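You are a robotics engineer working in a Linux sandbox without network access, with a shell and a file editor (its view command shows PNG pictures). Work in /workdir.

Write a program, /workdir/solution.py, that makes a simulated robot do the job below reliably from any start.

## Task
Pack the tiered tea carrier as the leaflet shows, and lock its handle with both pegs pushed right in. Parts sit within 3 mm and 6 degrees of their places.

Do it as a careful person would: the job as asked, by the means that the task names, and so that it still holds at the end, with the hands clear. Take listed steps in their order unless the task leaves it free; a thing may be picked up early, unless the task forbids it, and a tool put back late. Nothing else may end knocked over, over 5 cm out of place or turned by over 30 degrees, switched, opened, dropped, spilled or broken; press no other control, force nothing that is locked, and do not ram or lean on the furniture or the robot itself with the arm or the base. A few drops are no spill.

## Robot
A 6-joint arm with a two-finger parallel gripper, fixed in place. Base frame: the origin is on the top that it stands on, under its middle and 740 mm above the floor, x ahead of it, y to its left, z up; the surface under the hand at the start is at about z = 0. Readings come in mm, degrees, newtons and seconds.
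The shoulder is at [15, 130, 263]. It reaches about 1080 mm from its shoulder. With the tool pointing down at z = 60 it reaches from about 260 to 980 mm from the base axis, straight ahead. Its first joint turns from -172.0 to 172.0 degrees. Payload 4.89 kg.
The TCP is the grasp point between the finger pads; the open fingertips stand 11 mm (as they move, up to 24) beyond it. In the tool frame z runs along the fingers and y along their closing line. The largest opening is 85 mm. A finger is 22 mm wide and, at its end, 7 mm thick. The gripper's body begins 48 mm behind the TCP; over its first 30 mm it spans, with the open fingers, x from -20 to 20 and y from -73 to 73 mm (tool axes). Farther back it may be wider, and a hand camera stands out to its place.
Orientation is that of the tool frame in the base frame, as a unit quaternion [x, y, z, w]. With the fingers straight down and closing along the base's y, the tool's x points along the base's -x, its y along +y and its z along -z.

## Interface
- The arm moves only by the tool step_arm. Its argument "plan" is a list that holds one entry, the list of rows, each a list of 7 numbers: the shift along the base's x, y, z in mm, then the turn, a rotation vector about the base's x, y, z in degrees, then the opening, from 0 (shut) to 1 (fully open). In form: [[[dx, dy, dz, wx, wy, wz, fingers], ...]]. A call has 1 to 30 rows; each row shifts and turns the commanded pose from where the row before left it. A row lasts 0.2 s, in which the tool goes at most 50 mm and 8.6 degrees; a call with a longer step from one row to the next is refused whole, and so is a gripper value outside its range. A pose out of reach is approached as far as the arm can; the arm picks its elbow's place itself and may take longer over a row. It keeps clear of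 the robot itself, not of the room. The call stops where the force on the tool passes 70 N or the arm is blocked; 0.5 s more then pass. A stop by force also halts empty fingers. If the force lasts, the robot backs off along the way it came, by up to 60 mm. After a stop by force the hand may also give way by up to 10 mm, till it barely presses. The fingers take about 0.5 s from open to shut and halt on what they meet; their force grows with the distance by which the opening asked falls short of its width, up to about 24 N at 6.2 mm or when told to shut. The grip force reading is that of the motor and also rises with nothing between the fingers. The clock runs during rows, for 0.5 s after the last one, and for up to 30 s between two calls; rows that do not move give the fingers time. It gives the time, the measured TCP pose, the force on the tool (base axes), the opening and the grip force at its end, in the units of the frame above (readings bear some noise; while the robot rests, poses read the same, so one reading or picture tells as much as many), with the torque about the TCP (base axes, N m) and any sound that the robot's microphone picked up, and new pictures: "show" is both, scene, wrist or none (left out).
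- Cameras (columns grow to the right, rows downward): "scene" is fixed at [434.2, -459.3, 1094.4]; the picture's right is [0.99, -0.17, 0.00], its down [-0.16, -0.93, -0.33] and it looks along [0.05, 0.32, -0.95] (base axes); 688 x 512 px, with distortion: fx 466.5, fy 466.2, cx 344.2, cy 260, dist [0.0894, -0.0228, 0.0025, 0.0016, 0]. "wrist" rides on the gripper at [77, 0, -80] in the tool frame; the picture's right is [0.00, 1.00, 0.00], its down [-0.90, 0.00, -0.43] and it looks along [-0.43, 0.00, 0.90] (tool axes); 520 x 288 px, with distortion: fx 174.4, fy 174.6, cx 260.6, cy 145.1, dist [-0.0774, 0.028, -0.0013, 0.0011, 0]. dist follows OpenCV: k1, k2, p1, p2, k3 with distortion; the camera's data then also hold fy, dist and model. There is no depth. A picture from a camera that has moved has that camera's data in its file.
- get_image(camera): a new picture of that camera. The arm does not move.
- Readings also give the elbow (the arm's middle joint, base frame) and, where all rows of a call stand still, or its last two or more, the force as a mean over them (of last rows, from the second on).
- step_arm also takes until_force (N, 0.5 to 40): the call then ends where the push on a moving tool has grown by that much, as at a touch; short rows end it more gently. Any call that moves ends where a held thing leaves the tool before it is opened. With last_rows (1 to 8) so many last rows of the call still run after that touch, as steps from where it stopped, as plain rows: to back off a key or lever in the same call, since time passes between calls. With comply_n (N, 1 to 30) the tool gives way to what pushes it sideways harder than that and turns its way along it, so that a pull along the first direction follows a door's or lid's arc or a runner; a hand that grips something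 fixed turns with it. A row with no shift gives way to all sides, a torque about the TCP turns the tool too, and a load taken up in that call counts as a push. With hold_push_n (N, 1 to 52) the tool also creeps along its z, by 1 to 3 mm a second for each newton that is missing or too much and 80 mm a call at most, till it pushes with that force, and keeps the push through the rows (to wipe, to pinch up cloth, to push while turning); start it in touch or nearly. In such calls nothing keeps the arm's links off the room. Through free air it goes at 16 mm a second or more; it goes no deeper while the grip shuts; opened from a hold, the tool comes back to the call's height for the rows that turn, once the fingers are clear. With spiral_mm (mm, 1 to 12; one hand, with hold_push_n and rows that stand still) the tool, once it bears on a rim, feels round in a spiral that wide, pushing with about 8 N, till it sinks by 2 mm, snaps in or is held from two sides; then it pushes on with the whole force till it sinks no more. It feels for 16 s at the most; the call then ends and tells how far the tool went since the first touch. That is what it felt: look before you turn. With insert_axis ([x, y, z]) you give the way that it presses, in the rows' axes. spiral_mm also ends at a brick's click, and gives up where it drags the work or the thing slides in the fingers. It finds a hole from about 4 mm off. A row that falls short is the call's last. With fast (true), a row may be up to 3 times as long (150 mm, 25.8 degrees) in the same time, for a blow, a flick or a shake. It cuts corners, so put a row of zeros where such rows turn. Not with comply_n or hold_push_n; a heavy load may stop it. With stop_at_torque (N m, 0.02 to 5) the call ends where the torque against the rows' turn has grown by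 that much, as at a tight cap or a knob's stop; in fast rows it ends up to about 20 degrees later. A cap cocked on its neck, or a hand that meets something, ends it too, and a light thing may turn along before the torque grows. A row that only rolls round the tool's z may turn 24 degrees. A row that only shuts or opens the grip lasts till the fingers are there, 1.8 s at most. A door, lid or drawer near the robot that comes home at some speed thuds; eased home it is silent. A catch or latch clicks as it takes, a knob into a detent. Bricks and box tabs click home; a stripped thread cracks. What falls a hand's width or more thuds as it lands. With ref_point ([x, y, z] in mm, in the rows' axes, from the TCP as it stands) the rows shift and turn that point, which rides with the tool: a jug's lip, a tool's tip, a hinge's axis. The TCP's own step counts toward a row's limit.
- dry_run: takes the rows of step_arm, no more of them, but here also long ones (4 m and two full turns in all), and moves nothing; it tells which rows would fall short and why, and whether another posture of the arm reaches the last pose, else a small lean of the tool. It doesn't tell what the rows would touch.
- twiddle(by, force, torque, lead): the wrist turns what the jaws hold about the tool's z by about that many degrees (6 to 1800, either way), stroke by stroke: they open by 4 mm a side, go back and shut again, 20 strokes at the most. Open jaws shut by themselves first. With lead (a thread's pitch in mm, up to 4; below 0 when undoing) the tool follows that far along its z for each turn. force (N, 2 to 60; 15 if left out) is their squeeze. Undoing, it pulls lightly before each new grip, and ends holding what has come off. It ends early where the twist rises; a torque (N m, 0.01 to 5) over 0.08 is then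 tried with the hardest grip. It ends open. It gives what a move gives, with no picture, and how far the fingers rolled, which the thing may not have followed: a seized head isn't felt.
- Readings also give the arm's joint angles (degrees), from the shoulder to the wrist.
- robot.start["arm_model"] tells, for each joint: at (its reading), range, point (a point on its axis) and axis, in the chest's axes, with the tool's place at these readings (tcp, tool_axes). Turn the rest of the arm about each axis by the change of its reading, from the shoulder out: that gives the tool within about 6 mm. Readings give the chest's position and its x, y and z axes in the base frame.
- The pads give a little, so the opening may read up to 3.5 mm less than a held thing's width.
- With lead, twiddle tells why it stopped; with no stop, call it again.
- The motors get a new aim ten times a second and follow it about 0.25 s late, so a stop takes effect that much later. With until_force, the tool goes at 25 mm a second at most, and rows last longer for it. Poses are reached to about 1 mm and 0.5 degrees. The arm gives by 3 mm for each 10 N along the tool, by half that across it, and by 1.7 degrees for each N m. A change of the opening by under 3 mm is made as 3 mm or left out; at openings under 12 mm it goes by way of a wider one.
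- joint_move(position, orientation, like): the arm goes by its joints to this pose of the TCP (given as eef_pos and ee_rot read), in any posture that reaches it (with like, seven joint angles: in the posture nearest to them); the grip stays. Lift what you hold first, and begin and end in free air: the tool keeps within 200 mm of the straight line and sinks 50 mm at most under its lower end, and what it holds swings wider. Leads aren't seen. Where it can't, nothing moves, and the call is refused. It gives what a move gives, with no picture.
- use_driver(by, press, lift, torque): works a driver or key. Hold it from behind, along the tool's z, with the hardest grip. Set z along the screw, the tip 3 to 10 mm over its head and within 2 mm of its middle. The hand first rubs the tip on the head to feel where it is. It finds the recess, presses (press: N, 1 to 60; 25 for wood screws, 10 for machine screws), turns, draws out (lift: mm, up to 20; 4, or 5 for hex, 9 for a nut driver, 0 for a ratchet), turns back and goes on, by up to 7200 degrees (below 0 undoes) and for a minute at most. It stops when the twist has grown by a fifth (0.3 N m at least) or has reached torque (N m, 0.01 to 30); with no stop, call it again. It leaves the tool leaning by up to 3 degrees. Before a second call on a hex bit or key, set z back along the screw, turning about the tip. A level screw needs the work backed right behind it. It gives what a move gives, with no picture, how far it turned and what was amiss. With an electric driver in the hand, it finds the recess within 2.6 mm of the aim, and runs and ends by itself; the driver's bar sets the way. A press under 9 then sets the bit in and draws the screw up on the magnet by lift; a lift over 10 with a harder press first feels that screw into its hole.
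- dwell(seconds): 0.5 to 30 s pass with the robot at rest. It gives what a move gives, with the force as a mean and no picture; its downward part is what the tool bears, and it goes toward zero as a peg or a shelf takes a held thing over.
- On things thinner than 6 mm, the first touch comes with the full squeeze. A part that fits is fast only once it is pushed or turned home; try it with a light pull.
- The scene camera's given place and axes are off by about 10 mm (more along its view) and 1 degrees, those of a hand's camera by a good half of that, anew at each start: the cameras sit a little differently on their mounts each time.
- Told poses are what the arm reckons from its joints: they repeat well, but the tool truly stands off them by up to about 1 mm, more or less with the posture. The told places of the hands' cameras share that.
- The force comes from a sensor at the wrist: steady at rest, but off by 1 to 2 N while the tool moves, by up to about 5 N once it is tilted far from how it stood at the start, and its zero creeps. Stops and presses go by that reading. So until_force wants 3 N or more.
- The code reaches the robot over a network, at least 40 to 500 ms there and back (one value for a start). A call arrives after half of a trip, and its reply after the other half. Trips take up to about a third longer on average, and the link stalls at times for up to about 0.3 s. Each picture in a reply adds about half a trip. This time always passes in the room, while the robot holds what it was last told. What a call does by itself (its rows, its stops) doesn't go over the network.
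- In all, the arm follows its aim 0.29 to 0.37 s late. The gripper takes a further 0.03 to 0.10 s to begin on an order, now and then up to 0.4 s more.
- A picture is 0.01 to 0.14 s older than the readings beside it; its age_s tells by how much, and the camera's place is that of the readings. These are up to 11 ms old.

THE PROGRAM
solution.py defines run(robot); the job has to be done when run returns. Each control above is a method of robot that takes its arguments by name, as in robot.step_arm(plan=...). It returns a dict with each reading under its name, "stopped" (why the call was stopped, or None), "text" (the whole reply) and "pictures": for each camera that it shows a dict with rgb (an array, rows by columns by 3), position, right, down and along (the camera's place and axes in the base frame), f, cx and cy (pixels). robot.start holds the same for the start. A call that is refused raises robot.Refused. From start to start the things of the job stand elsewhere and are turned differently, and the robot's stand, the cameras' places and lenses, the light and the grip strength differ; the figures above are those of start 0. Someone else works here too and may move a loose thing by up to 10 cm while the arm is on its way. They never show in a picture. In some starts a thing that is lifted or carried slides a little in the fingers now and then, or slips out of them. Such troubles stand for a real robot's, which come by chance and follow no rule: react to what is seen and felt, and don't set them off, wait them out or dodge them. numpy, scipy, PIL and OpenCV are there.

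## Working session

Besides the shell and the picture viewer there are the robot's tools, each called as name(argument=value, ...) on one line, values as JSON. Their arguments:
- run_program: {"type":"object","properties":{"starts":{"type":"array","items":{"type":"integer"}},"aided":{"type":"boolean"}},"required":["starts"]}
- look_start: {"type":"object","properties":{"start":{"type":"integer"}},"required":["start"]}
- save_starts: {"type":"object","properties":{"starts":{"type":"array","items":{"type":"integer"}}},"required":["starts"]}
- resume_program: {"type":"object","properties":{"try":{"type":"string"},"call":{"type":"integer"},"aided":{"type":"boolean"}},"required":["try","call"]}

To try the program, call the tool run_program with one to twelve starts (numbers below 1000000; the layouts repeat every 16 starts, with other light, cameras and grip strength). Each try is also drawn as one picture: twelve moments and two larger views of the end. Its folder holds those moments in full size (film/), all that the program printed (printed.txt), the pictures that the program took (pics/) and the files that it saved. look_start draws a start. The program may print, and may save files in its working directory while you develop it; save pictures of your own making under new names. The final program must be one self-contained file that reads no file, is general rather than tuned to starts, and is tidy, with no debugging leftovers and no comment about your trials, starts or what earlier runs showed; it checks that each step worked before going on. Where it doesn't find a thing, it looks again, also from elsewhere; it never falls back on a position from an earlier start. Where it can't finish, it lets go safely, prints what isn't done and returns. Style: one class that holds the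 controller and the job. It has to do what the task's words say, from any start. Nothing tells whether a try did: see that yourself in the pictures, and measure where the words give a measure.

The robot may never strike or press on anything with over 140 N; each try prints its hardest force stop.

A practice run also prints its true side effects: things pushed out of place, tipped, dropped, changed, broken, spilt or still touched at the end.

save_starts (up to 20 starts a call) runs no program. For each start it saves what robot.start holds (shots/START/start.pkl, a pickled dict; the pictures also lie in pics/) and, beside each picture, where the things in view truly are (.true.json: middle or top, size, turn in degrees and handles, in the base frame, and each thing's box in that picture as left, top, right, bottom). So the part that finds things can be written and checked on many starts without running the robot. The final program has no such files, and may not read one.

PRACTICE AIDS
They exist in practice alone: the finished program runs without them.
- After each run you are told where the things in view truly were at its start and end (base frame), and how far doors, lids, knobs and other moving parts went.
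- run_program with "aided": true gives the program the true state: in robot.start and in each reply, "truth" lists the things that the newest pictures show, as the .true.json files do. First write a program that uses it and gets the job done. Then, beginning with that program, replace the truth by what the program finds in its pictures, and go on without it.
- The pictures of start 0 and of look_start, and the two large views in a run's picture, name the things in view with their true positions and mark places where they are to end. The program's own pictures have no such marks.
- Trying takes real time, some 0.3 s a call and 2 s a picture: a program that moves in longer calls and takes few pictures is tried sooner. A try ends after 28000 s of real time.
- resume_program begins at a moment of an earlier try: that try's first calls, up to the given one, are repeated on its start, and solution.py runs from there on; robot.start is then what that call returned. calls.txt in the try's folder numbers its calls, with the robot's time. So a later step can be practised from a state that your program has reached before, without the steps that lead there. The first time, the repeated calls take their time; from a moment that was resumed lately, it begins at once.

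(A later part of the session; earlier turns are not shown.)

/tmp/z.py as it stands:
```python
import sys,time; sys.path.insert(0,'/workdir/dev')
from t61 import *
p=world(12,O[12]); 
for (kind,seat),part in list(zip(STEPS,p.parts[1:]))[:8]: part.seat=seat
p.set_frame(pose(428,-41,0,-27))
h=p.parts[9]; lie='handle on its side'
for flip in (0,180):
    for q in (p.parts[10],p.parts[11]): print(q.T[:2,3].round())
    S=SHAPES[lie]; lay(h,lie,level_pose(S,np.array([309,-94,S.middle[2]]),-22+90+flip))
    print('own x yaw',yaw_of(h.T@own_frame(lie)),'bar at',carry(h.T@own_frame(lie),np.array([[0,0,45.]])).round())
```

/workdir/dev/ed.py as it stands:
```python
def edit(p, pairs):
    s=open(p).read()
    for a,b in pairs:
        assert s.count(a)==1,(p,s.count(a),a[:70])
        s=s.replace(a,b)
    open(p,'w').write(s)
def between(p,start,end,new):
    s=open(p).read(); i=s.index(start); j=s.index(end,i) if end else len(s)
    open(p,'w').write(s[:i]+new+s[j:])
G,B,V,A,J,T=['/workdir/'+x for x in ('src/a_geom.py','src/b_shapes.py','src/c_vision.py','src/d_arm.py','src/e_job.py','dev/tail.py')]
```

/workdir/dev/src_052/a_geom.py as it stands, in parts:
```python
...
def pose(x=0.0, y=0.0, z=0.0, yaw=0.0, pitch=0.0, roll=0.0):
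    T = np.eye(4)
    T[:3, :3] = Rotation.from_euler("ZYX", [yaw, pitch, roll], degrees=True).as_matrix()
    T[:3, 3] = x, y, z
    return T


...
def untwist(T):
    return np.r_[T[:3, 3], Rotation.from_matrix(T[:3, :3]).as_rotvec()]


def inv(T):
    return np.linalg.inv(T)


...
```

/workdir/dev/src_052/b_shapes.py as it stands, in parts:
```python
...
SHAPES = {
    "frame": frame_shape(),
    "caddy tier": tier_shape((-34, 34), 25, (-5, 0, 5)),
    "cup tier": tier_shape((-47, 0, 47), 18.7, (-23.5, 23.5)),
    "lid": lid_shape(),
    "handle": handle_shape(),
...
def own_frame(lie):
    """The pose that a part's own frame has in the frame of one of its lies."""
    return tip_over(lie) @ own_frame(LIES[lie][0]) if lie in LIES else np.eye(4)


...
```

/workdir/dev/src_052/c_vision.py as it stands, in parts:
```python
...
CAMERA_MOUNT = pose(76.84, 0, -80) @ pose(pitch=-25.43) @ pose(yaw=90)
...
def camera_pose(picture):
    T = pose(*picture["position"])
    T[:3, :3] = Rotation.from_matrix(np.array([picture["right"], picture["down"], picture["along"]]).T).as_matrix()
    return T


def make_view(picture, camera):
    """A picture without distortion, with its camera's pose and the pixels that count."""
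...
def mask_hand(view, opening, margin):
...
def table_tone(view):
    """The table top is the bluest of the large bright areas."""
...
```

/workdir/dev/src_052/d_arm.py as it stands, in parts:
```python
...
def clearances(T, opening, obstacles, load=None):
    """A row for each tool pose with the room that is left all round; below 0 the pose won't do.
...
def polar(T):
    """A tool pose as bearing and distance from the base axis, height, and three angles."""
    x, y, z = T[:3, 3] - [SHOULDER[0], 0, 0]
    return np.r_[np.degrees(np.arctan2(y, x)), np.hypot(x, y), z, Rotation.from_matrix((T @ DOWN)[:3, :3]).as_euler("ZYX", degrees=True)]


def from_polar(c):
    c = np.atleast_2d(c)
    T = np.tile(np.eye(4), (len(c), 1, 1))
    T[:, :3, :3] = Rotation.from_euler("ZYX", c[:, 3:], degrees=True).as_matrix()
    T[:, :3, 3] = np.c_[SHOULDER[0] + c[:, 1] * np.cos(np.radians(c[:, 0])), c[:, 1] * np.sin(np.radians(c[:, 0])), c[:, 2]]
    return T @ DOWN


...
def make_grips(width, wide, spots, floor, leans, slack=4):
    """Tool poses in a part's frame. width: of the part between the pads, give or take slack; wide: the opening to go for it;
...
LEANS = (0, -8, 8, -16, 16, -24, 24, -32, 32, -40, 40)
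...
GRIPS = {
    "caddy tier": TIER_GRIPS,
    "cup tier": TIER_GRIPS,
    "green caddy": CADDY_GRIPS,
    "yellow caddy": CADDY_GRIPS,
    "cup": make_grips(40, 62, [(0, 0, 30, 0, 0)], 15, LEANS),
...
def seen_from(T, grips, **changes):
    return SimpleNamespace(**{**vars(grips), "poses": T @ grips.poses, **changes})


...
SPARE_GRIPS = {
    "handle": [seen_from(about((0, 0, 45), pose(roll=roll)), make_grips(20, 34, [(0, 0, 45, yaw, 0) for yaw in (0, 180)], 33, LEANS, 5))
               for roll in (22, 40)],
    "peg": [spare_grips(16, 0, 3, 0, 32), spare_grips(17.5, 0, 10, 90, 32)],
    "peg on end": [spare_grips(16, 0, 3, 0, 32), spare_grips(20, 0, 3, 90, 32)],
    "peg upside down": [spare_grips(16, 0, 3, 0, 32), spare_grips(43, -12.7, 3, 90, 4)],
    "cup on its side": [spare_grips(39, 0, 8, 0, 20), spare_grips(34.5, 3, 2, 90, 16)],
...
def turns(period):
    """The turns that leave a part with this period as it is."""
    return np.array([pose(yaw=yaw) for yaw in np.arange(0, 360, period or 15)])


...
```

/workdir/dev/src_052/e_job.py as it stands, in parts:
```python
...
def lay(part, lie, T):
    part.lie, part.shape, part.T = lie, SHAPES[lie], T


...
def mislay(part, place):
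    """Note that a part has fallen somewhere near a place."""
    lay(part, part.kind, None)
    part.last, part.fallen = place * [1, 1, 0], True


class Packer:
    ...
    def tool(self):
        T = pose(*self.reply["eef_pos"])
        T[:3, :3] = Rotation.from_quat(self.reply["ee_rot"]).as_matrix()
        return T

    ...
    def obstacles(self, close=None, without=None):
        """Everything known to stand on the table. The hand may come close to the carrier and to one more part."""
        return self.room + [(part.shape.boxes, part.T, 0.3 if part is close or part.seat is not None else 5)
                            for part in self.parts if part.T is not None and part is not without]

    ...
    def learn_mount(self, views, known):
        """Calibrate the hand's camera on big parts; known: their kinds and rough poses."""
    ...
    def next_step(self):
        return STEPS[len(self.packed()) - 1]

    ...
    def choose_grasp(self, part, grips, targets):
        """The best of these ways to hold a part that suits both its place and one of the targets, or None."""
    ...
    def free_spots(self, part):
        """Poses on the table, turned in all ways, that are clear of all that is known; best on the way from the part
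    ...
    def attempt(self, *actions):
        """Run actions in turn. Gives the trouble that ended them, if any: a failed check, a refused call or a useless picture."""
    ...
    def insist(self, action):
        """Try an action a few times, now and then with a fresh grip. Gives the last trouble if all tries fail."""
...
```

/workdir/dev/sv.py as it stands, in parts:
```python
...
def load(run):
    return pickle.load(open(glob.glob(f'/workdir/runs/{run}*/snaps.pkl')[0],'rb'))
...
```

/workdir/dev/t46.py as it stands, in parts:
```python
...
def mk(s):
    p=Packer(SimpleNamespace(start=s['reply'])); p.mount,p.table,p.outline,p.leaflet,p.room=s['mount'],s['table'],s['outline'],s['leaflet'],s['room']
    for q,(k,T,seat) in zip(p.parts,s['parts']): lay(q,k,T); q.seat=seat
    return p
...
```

View /workdir/v/c1.png

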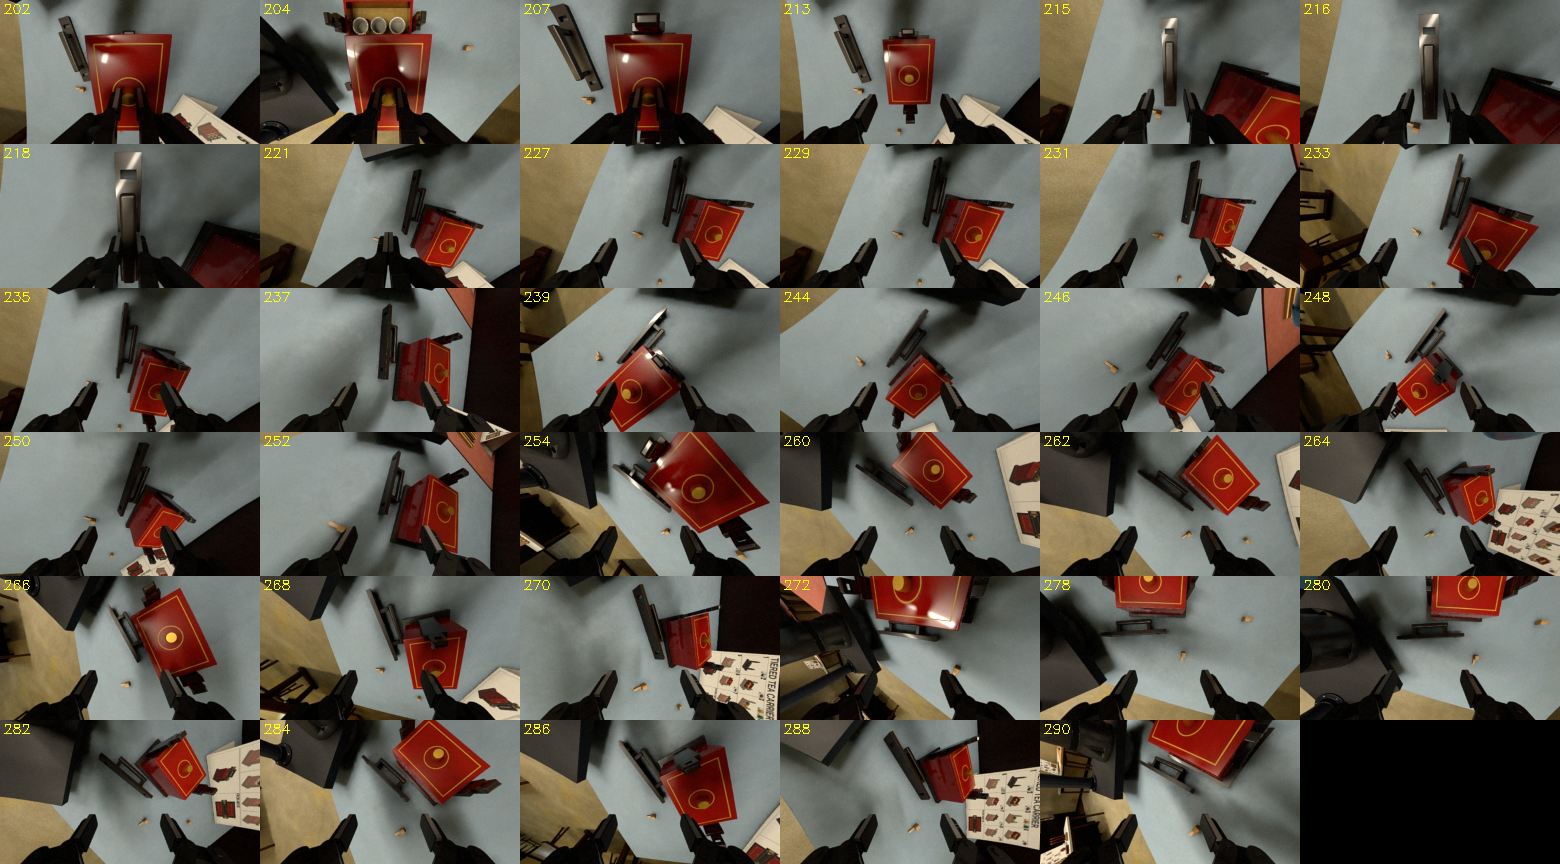

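View /workdir/runs/056_start542012/film.png

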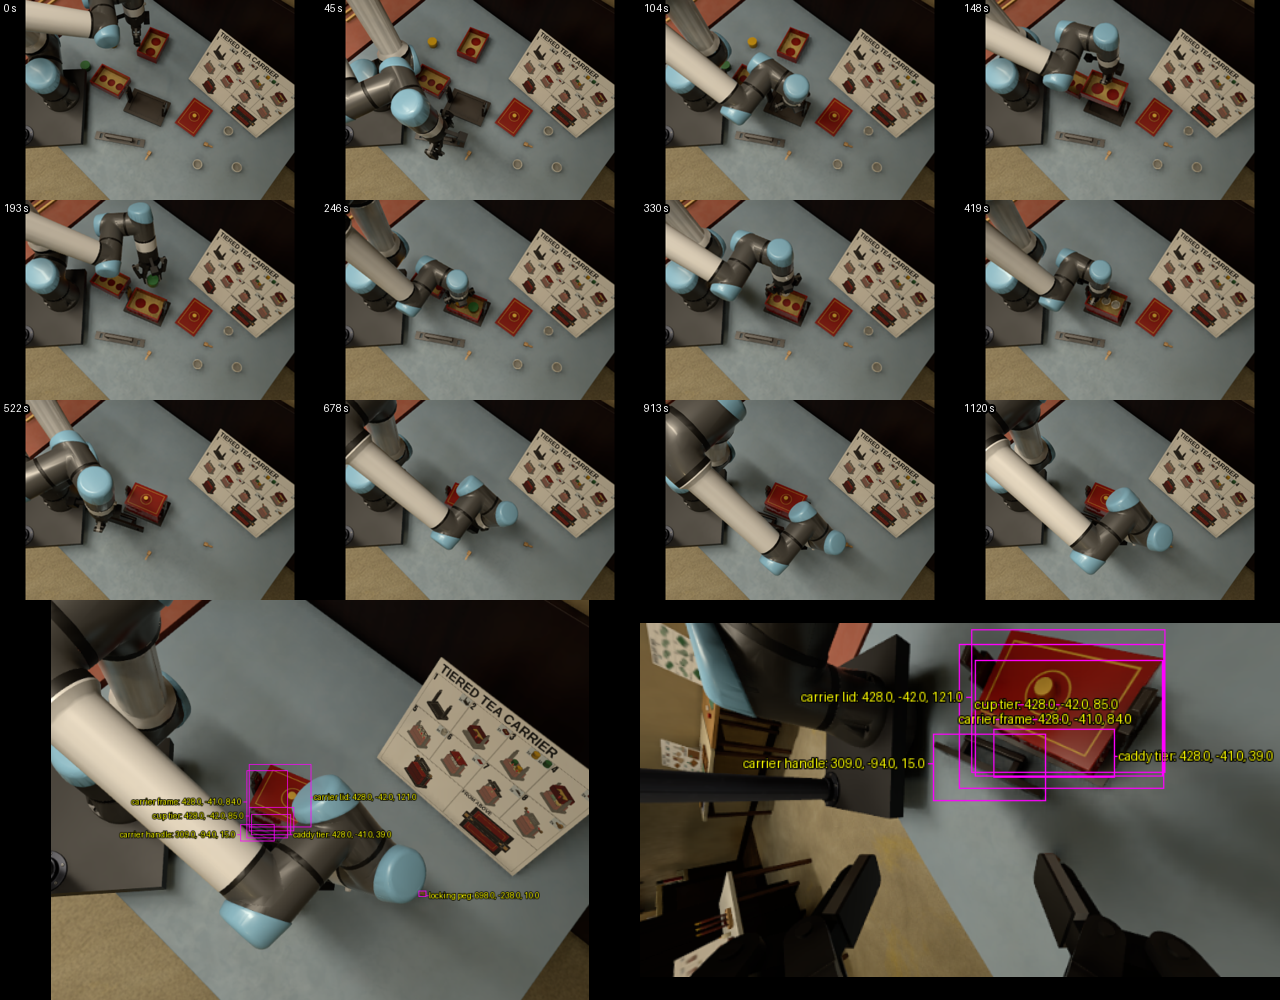

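```bash
cd /workdir; python3 - <<'E'
exec(open('/workdir/dev/ed.py').read())
edit(A,[('''               for roll in (22, 40)],
''','''               for roll in (22, 40)],
    "handle on its side": [seen_from(own_frame("handle on its side") @ pose(z=6, roll=90), make_grips(
        12, 26, [(x, 0, 9, yaw, abs(x) / 50) for x in (0, -28, 28, -77, 77, -102, 102) for yaw in (0, 180)], 1, LEANS))],
''')])
E
cat >> /tmp/z.py <<'E'
import time
p.parts[10].T=pose(422,-270,0,56); p.parts[11].T=pose(698,-238,0,156)
T=from_polar((0,450,300,180,-10,0))[0]; p.reply=dict(eef_pos=T[:3,3],ee_rot=Rotation.from_matrix(T[:3,:3]).as_quat())
spots=p.free_spots(h)[:10]
for g in [GRIPS[lie]]+SPARE_GRIPS[lie]:
    t=time.time(); pl=p.choose_grasp(h,g,spots)
    print(g.width,pl and (polar(h.T@pl.hold).round(),(inv(own_frame(lie))@pl.hold).round(2),pl.shifts),time.time()-t)
    takes=(h.T@turns(h.shape.period))[:,None]@g.poses; c=clearances(takes.reshape(-1,4,4),g.wide,p.obstacles(h)); print((c.min(1)>0).sum(),len(c),c.min(1).max())
E
python3 /tmp/z.py; ls dev/hook_*
```

```text
[ 686. -232.]
[ 428. -259.]
own x yaw 158.00000000000003 bar at [[ 302. -112.   10.]]
[ 686. -232.]
[ 428. -259.]
own x yaw -22.000000000000014 bar at [[316. -76.  10.]]
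14 None 0.24339914321899414
0 42 -17.107378963907113
12 None 0.8243532180786133
0 154 -1.020832401256633
dev/hook_bias.py
dev/hook_big.py
dev/hook_drop.py
dev/hook_dropdata.py
dev/hook_post.py
dev/hook_resume.py
dev/hook_seat.py
dev/hook_tilt.py
```

```bash
cd /workdir; for f in dev/hook_*; do echo "## $f"; head -30 $f | cut -c1-200; done | head -90; sed -n 180,196p runs/056_start542012/calls.txt | tr '\n' ';'; ls runs/056_start542012/pics | grep png | tail -62 | head -16 | tr '\n' ' '
```

```text
## dev/hook_bias.py
_aim=Packer.aim; _off=Packer.offset
def _bias(self,target):
    b={'caddy tier':3.5,'cup tier':-3.5,'lid':3.5}.get(self.held.part.kind,0)*(gap(target,self.frame.T)<20)
    return pose(*(self.frame.T[:3,0]*b))
Packer.aim=lambda self,target,shift=(0,0,0): _bias(self,target)@_aim(self,target,shift)
## dev/hook_big.py
import collections
_rng=np.random.default_rng(); _n=collections.Counter()
_bring=Packer.bring
def _drop_bring(self,seat,shift):
    part=self.held.part; k=part.kind
    if not is_big(part) or _n[k]>=(3 if k=='handle' else 2): return _bring(self,seat,shift)
    _n[k]+=1
    if k=='handle' and _n[k]>1:
        goals=[]
        for _ in range(400):
            a=_rng.uniform(0,6.3); r=_rng.uniform(130,260); p=self.frame.T[:3,3]+[r*np.cos(a),r*np.sin(a),_rng.uniform(45,70)]
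            g=pose(*p,_rng.uniform(0,360),0,_rng.choice([-60,60]))@inv(self.held.T)
            if 400<polar(g)[1]<720 and clearances(g[None],*self.outfit()).min()>5 and clearances(g[None],OPEN,self.obstacles(without=part)).min()>3: goals.append(g)
        self.move(self.way_to(goals[:12])[1]); self.opening=OPEN
        self.reply=self.robot.step_arm(plan=[self.rows(np.array([self.tool()]*3+[self.tool()@pose(z=-20*i) for i in (1,2,3)]))],show='none'); L('DROPPED side',_f(self.tool()[:3,3],0)); self.lose()
    seats=seat@turns(part.shape.period); seats=cheapest(seats,self.put_costs(part,self.frame.T@seats@inv(self.held.T)),6)
    if not seats: return _bring(self,seat,shift)
    path=self.way_to([self.aim(self.frame.T@s,shift) for s in seats])[1]
    i=int(_rng.integers(3,len(path))); rows=np.array(self.rows(np.r_[path,[path[-1]]*3][:i+3])); rows[i:,6]=min(1,(part.grips.width+30)/OPEN); rows=rows.tolist()
    if len(rows)>30: self.reply=self.robot.step_arm(plan=[rows[:-30][:30]],show='none'); rows=rows[-30:]
    self.reply=self.robot.step_arm(plan=[rows],show='none'); self.opening=rows[-1][6]*OPEN
    L('DROPPED',k,round(gap(path[i]@self.held.T,self.frame.T)),round((path[i]@self.held.T)[2,3])); self.lose()
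Packer.bring=_drop_bring
## dev/hook_drop.py
_rng=np.random.default_rng(); _dropped=set(); _big=_rng.choice(['caddy tier','cup tier','lid','handle'])
_bring=Packer.bring
def _drop_bring(self,seat,shift):
    part=self.held.part; n=len(self.packed())
    if n in _dropped or (is_big(part) and part.kind!=_big): return _bring(self,seat,shift)
    _dropped.add(n)
    seats=seat@turns(part.shape.period); seats=cheapest(seats,self.put_costs(part,self.target(part.kind,seats)@inv(self.held.T)),6)
    _,path=self.way_to([self.aim(self.target(part.kind,s),shift) for s in seats])
    rows=self.rows(path); cut=int(len(rows)*_rng.uniform(0.35,0.85))
    if cut>22: self.move(path[:cut-15]); path=path[cut-15:]; rows=self.rows(path); cut=15
    rows=rows[:cut+2]
    for r in rows[cut:]: r[6]=1.0
    self.opening=OPEN; self.reply=self.robot.step_arm(plan=[rows],show='none'); L('DROPPED',part.kind,_f(path[cut][:3,3],0)); self.lose()
Packer.bring=_drop_bring
## dev/hook_dropdata.py
def _pack(self):
    self.take_stock()
    rng=np.random.default_rng(int(abs(self.frame.T[0,3])*10))
    for idx in (9,10,4,5,6,1,2,8,7,3):
        kind,seat=STEPS[idx]; part=self.parts[idx+1]
        if part.T is None: continue
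        try:
            targets=self.target(kind,seat)@turns(part.shape.period)
            for _ in range(3):
                plan=part.T is not None and self.choose_grasp(part,targets)
                if plan and self.pick(plan): break
            else: continue
            seats=cheapest(targets,self.put_costs(part,targets@inv(self.held.T)),6)
            n,path=self.way_to([self.aim(t,max(184-seat[2,3],30)*UP) for t in seats])
            rows=self.rows(path); cut=int(len(rows)*rng.uniform(0.4,0.85))
            if cut>22: self.move(path[:cut-15]); path=path[cut-15:]; rows=self.rows(path); cut=15
            rows=rows[:cut+4]
            for r in rows[cut:]: r[6]=1.0
            self.held=None; self.opening=OPEN; part.T=None
            self.reply=self.robot.step_arm(plan=[rows],show='none')
            at=path[cut][:3,3]; L('DROPPED',kind,_f(at,0))
            self.look_at(at*[1,1,0],330)
            known=[p.T[:2,3] for p in self.parts if p.T is not None and p.kind==kind]
            c=[t for t in self.reply['truth'] if _NAME.get(t['name'])==kind and all(np.linalg.norm(t['centre'][:2]-k)>16 for k in known)]
            if not c: L('NOT SEEN'); continue
            t=min(c,key=lambda t:np.linalg.norm(t['centre'][:2]-at[:2])); L('LANDED',kind,t['centre'],t['yaw'],t['tilt'],t['foot_top_z'],'rolled',round(np.linalg.norm(t['centre'][:2]-at[:2])))
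            p=np.array(t['centre']); y=polar(self.tool())[3]
            part.T=pose(*p[:2],max(t['foot_top_z'][0],0),t['yaw']); L('  IDX',idx+1)
            for o in ((100,0,0),(-30,120,0),(-30,-120,0)): self.attempt(partial(self.look_at,carry(pose(*p,y),np.array([o],float))[0],175,y))
            t=min([t for t in self.reply['truth'] if _NAME.get(t['name'])==kind],key=lambda t:np.linalg.norm(t['centre']-p)); L('  THEN',t['centre'],t['yaw'],t['tilt'])
## dev/hook_post.py
def _truth(self,tag):
    tr={}
    for cam in ('wrist','scene'):
        for t in self.robot.get_image(camera=cam).get('truth',[]): tr[t['name']]=t
    f,c=tr['carrier frame'],tr['cup tier']
    if tag=='a': print(f,c)
    F=pose(*f['centre'][:2],0,f['yaw'] if 'yaw' in f else f['turn'])
    print(tag,'frame est-true',_d(inv(nearest_turn(180,F,self.frame.T))@self.frame.T),'tier true in true frame',_f(carry(inv(nearest_turn(180,F,self.frame.T)),np.array([c['centre']]))[0]),c.get('tilt'
          'est',_f(carry(inv(self.frame.T)@self.tool()@self.held.T,SHAPES['cup tier'].middle[None])[0]),'F',_f(self.frame.T[:3,:3].T@self.reply['wrist_force']),'M',_f(self.frame.T[:3,:3].T@self.reply[
def _pack(self):
    S=pickle.load(open(f'/workdir/runs/048_start70006/snaps.pkl','rb')); s=[s for s in S if s['call']<=117][-1]; del S
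    self.mount,self.table,self.outline,self.leaflet,self.room=s['mount'],s['table'],s['outline'],s['leaflet'],s['room']
    for q,(k,T,seat) in zip(self.parts,s['parts']): lay(q,k,T); q.seat=seat
180 500.1 s step_arm;181 501.9 s step_arm;182 502.3 s dry_run;183 505.8 s step_arm;184 508.0 s step_arm;185 511.3 s step_arm;186 513.1 s step_arm;187 515.2 s step_arm;188 515.4 s dry_run;189 517.6 s step_arm;190 518.8 s step_arm;191 518.9 s dry_run;192 521.9 s step_arm;193 522.2 s dry_run;194 525.8 s step_arm;195 526.1 s dry_run;196 528.5 s step_arm;246_wrist.png 248_wrist.png 250_wrist.png 252_wrist.png 254_wrist.png 256_scene.png 260_wrist.png 262_wrist.png 264_wrist.png 266_wrist.png 268_wrist.png 270_wrist.png 272_wrist.png 274_scene.png 278_wrist.png 280_wrist.png 
```

```bash
cd /workdir; cat >> /tmp/z.py <<'E'
print(SHAPES[lie].boxes.round(1))
for wide in (26,32,38):
  for extra in (0,):
    g=seen_from(own_frame(lie)@pose(z=6,roll=90),make_grips(12,wide,[(x,0,9,yaw,abs(x)/50) for x in (0,-28,28,-77,77,-102,102) for yaw in (0,180)],1,LEANS))
    takes=((h.T@turns(h.shape.period))[:,None]@g.poses).reshape(-1,4,4); c=clearances(takes,g.wide,p.obstacles(h)); i=np.argsort(-c.min(1))[:4]
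    print(wide,(c.min(1)>0).sum(),[(polar(takes[k]).round().tolist(),round(c[k].min(),1),int(c[k].argmin())) for k in i])
    pl=p.choose_grasp(h,g,spots); print(pl and ((inv(own_frame(lie))@pl.hold)[:3,3].round(1),polar(h.T@pl.hold).round(),pl.shifts))
E
python3 /tmp/z.py | tail -16; cat dev/hook_resume.py; cat > /tmp/w.py <<'E'
import sys; sys.path.insert(0,'/workdir/dev')
from t46 import *
import glob
print(glob.glob('/workdir/runs/053_start339020/snaps.pkl'))
E
python3 /tmp/w.py
```

```text
0 154 -1.020832401256633
[[   9.7   29.3  -81.2   81.2    0.    37.8]
 [  16.1   29.3 -114.   114.     0.     9.5]
 [   9.7   22.9 -114.   114.    28.3   37.8]
 [ -26.9  -10.2  -62.    62.     2.    18.7]
 [ -25.4  -11.7  -62.5   62.5    0.5   20.1]
 [   9.7   29.3   92.8  114.     0.    37.8]
 [   9.7   29.3 -114.   -92.8    0.    37.8]
 [ -13.2   15.2   48.5   59.5    5.    24.4]
 [ -13.2   15.2  -59.5  -48.5    5.    24.4]]
26 0 [([-24.0, 197.0, 45.0, 152.0, -23.0, 14.0], np.float64(-1.0), 33), ([-24.0, 197.0, 45.0, -28.0, 23.0, -14.0], np.float64(-1.0), 33), ([-24.0, 179.0, 45.0, 148.0, -39.0, 16.0], np.float64(-1.0), 33), ([-24.0, 175.0, 45.0, 150.0, -31.0, 15.0], np.float64(-1.0), 33)]
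None
32 5 [([-24.0, 197.0, 45.0, 152.0, -23.0, 14.0], np.float64(2.0), 33), ([-24.0, 197.0, 45.0, -28.0, 23.0, -14.0], np.float64(2.0), 33), ([-24.0, 179.0, 45.0, 148.0, -39.0, 16.0], np.float64(2.0), 33), ([-24.0, 175.0, 45.0, 150.0, -31.0, 15.0], np.float64(2.0), 33)]
(array([-68.9, -27.2,   6. ]), array([-24., 197.,  45., 152., -23.,  14.]), [array([ 0.,  0., 45.])])
38 5 [([-24.0, 175.0, 45.0, 150.0, -31.0, 15.0], np.float64(5.0), 33), ([-24.0, 179.0, 45.0, 148.0, -39.0, 16.0], np.float64(3.0), 32), ([-24.0, 197.0, 45.0, -28.0, 23.0, -14.0], np.float64(2.8), 8), ([-24.0, 197.0, 45.0, 152.0, -23.0, 14.0], np.float64(2.8), 8)]
(array([-68.9, -27.2,   6. ]), array([-24., 197.,  45., 152., -23.,  14.]), [array([ 0.,  0., 45.])])
_RUN,_CALL,_KIND=None,None,None
def _pack(self):
    p0=np.array(self.reply['time_s']); best=None
    for l in open('/workdir/dev/resume.txt'):
        run,call,kind=l.strip().split(',')
        t=[float(x.split()[1]) for x in open(f'/workdir/runs/{run}/calls.txt') if x.split()[0]==call][0]
        if best is None or abs(t-p0)<best[0]: best=(abs(t-p0),run,int(call),kind)
    _,run,call,kind=best; L('resume',best)
    S=pickle.load(open(f'/workdir/runs/{run}/snaps.pkl','rb')); s=[s for s in S if s['call']<=call][-1]; del S
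    self.mount,self.table,self.outline,self.leaflet,self.room=s['mount'],s['table'],s['outline'],s['leaflet'],s['room']
    for q,(k,T,seat) in zip(self.parts,s['parts']): lay(q,k,T); q.seat=seat
    q=[q for q in self.parts if q.kind==kind and q.seat is None][0]; mislay(q,self.tool()[:3,3]); self.opening=self.reply['opening']
    self.attempt(self.get_clear,self.look_again)
    kind,seat=self.next_step(); t=self.insist(partial(self.do_step,kind,seat)); print('result',t); self.attempt(self.get_clear)
Packer.pack=_pack
_mv=Packer.move
def _move(self,path,**k):
    f0=self.reply['wrist_force']; p0=self.tool()
    try: _mv(self,path,**k)
    finally:
        e=inv(path[-1])@self.tool()
        if np.linalg.norm(e[:3,3])>2.5 or np.linalg.norm(f0)>8: L('  move off',_d(e),'F0',_f(f0),'F',_f(self.reply['wrist_force']),self.reply['opening'])
Packer.move=_move
['/workdir/runs/053_start339020/snaps.pkl']
```

```bash
cd /workdir; sed -i 's/        12, 26, \[(x, 0, 9, yaw/        12, 36, [(x, 0, 9, yaw/' src/d_arm.py; diff src/d_arm.py dev/src_052/d_arm.py; cat > /tmp/m.py <<'E'
import sys,json,glob; sys.path.insert(0,'/workdir/dev')
from t46 import *
S=load('053_start339020'); s=[s for s in S if sum(x[2] is not None for x in s['parts'])==9 and not s['held']][0]
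p=mk(s); p.mount=CAMERA_MOUNT; V=[]
for j in sorted(glob.glob('/workdir/runs/056_start542012/pics/*_wrist.json'))[1:12]:
    q=json.load(open(j)); q['rgb']=cv2.imread(j[:-4]+'png')[...,::-1]; C=camera_pose(q); v=make_view(q,C); v.tool=C@inv(CAMERA_MOUNT); mask_hand(v,85,9); V.append(v)
tab=np.median([table_tone(v) for v in V[:6]],axis=0)
for v in V: v.table=tab
for _ in range(2):
    p.learn_mount(V,[('frame',pose(428,-41,0,-26)),('caddy tier',pose(473,290,0,-118)),('cup tier',pose(256,94,0,-32)),('lid',pose(647,-101,0,49)),('handle',pose(298,-189,0,-14))]); u=untwist(inv(CAMERA_MOUNT)@p.mount); print(u[:3],np.degrees(u[3:]))
pickle.dump({**{k:s[k] for k in ('outline','leaflet','room','parts')},'mount':p.mount,'table':tab},open('/workdir/dev/state542012.pkl','wb'))
print([(k,T[:2,3].round(),seat is not None) for k,T,seat in s['parts']])
E
python3 /tmp/m.py; cat > dev/hook.py <<'E'
def _pack(self):
    s=pickle.load(open('/workdir/dev/state542012.pkl','rb'))
    self.mount,self.table,self.outline,self.leaflet,self.room=s['mount'],s['table'],s['outline'],s['leaflet'],s['room']
    for q,(k,T,seat) in zip(self.parts,s['parts']): lay(q,k,T); q.seat=seat
    self.parts[10].T=pose(422,-270,0,56)@pose(-12.7); self.parts[11].T=pose(698,-238,0,156)@pose(-12.7)
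    mislay(self.parts[9],self.tool()[:3,3]); self.opening=0
    self.attempt(self.get_clear,self.look_again)
    kind,seat=self.next_step(); t=self.insist(partial(self.do_step,kind,seat)); print('result',t); self.attempt(self.get_clear)
Packer.pack=_pack
E
./build.sh dev
```

```text
281,282d280
<     "handle on its side": [seen_from(own_frame("handle on its side") @ pose(z=6, roll=90), make_grips(
<         12, 36, [(x, 0, 9, yaw, abs(x) / 50) for x in (0, -28, 28, -77, 77, -102, 102) for yaw in (0, 180)], 1, LEANS))],
[ 3.42860702 -4.17972895  0.01680296] [-0.04495722 -0.17356119  0.45501007]
[ 3.36152684 -4.29749585  0.15533261] [-0.06490443 -0.17215326  0.46876313]
[('frame', array([429., -42.]), True), ('caddy tier', array([429., -42.]), True), ('green caddy', array([460., -57.]), True), ('yellow caddy', array([399., -27.]), True), ('cup tier', array([429., -42.]), True), ('cup', array([387., -21.]), True), ('cup', array([471., -63.]), True), ('cup', array([429., -42.]), True), ('lid', array([429., -42.]), True), ('handle', array([ 299., -190.]), False), ('peg', array([ 688., -234.]), False), ('peg', array([ 430., -261.]), False)]
```

resume_program(try="056_start542012", call=190)

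```text
start 542012: the program ran to its end; ended at 908 s after 102 calls; force stops 0; side effects: none; picture: runs/057_start542012/film.png
truly, at the start (base frame, mm): carrier frame middle [428.0, -41.0, 84.0], turned -26.0 degrees; caddy tier middle [473.0, 290.0, 26.0], turned -118.0 degrees; green tea caddy middle [129.0, 190.0, 17.0], turned -134.0 degrees; yellow tea caddy middle [262.0, 321.0, 17.0], turned 43.0 degrees; cup tier middle [256.0, 94.0, 26.0], turned -32.0 degrees; tasting cup middle [636.0, -320.0, 17.0], turned 27.0 degrees; tasting cup middle [791.0, -181.0, 17.0], turned -87.0 degrees; tasting cup middle [802.0, -340.0, 17.0], turned -3.0 degrees; carrier lid middle [647.0, -101.0, 16.0], turned 49.0 degrees; carrier handle middle [298.0, -189.0, 26.0], turned -14.0 degrees; locking peg middle [422.0, -270.0, 10.0], turned 56.0 degrees; locking peg middle [698.0, -238.0, 10.0], turned 156.0 degrees
truly, at the end (base frame, mm): carrier frame middle [428.0, -41.0, 84.0], turned -27.0 degrees; caddy tier middle [428.0, -41.0, 39.0], turned 153.0 degrees; cup tier middle [428.0, -42.0, 85.0], turned -27.0 degrees; carrier lid middle [428.0, -42.0, 121.0], turned -27.0 degrees; carrier handle middle [428.0, -41.0, 165.0], turned -27.0 degrees; locking peg middle [422.0, -270.0, 10.0], turned 56.0 degrees; locking peg middle [698.0, -238.0, 10.0], turned 156.0 degrees
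result None
```

```bash
cd /workdir; mv dev/hook.py dev/hook_542012.py; cp dev/final_054.py solution.py; cut -c1-150 runs/057*/log.txt | head -70
```

```text
[5]  track peg False (14.9 20.7 -174.6) 0.5
[17]  EXAM handle on its side 4 r0.69 tilt 102 z -0 None
[17]  carrier (0.6 -0.9 -0.2)(-0.0 -0.0 -0.2) True 0.82/130
[17] hunted handle on its side (309 -94 -0 -112 0)
[18] GRASP handle on its side 14 None cpu 1.2 t 551.6
[18] GRASP handle on its side 14 None cpu 0.3 t 551.6
[19] GRASP handle on its side 12 ('(-24 198 45 152 -23 14)', 1) cpu 1.3 t 551.6
[20]  track handle on its side True (0.0 0.0 0.0) False
[21]  track handle on its side True (0.0 0.0 0.0) False
[23]  closed 12.1
[29]  at (0.2 -1.2 -0.5) F (3.1 0.2 -0.1) stop
[33]  SET DOWN
[45]  EXAM handle 4 r0.42 tilt 55 z 193 None
[51]  EXAM handle 4 r0.39 tilt 24 z 85 None
[57]  EXAM handle on its side 4 r0.79 tilt 102 z 0 None
[57]  carrier (1.0 -0.8 0.1)(-0.0 0.0 -0.1) True 0.91/70
[57] hunted handle on its side (336 -290 0 -0 0)
[59] GRASP handle on its side 14 ('(-49 384 30 90 -0 -13)', 1) cpu 0.8 t 738.6
[60]  track handle on its side True (0.0 0.0 0.0) False
[61]  track handle on its side True (0.0 0.0 0.0) False
[63]  closed 14.1
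[69]  at (-0.5 -0.0 0.0) F (-2.8 2.3 0.6) stop
[73]  SET DOWN
[86]  EXAM handle 4 r0.83 tilt 0 z 0 None
[86]  carrier (-0.6 1.2 -0.3)(-0.0 -0.0 -0.2) True 0.87/119
[86] hunted handle (326 -296 0 120 0)
[87] GRASP handle 17.7 ('(-48 398 50 120 0 0)', 1) cpu 0.1 t 841.4
[88]  track handle True (-0.0 0.6 0.0) 0.72
[89]  track handle True (0.1 -0.2 -0.0) 0.63
[91]  closed 17.6 (-0.8 0.2 -0.2) 0.52/136
[94]  carrier (-0.3 1.1 -0.1)(-0.0 -0.0 -0.1) True 0.80/72
[97]  carrier (0.1 0.3 -0.1)(-0.0 -0.0 -0.1) True 0.78/72
[99]  at (0.1 -0.5 1.5) F (-0.8 0.5 -0.8) stop
[102]  carrier (0.6 -0.0 -0.1)(0.0 -0.0 0.0) True 0.90/91
[102]  SEAT handle (-1.6 -0.4 1.5)(0.3 -1.0 0.2) 0.88
[102] real 718 cpu 279
```

```bash
cd /workdir && md5sum solution.py dev/final_054.py && ls dev/hook.py 2>&1; cat build.sh; ./build.sh && diff dev/final_054.py solution.py; tail -3 solution.py; python3 -m py_compile solution.py && echo ok; wc -l solution.py
```

```text
c24e9f88ecbd2d53919fa877bec2e70f  solution.py
c24e9f88ecbd2d53919fa877bec2e70f  dev/final_054.py
ls: cannot access 'dev/hook.py': No such file or directory
#!/bin/bash
cd /workdir
cat src/a_geom.py src/b_shapes.py src/c_vision.py src/d_arm.py src/e_job.py > solution.py
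[ "$1" = dev ] && cat dev/tail.py >> solution.py
python3 -c "import ast;ast.parse(open('solution.py').read())"
1126a1127,1128
>     "handle on its side": [seen_from(own_frame("handle on its side") @ pose(z=6, roll=90), make_grips(
>         12, 36, [(x, 0, 9, yaw, abs(x) / 50) for x in (0, -28, 28, -77, 77, -102, 102) for yaw in (0, 180)], 1, LEANS))],

def run(robot):
    Packer(robot).pack()
ok
1973 solution.py
```

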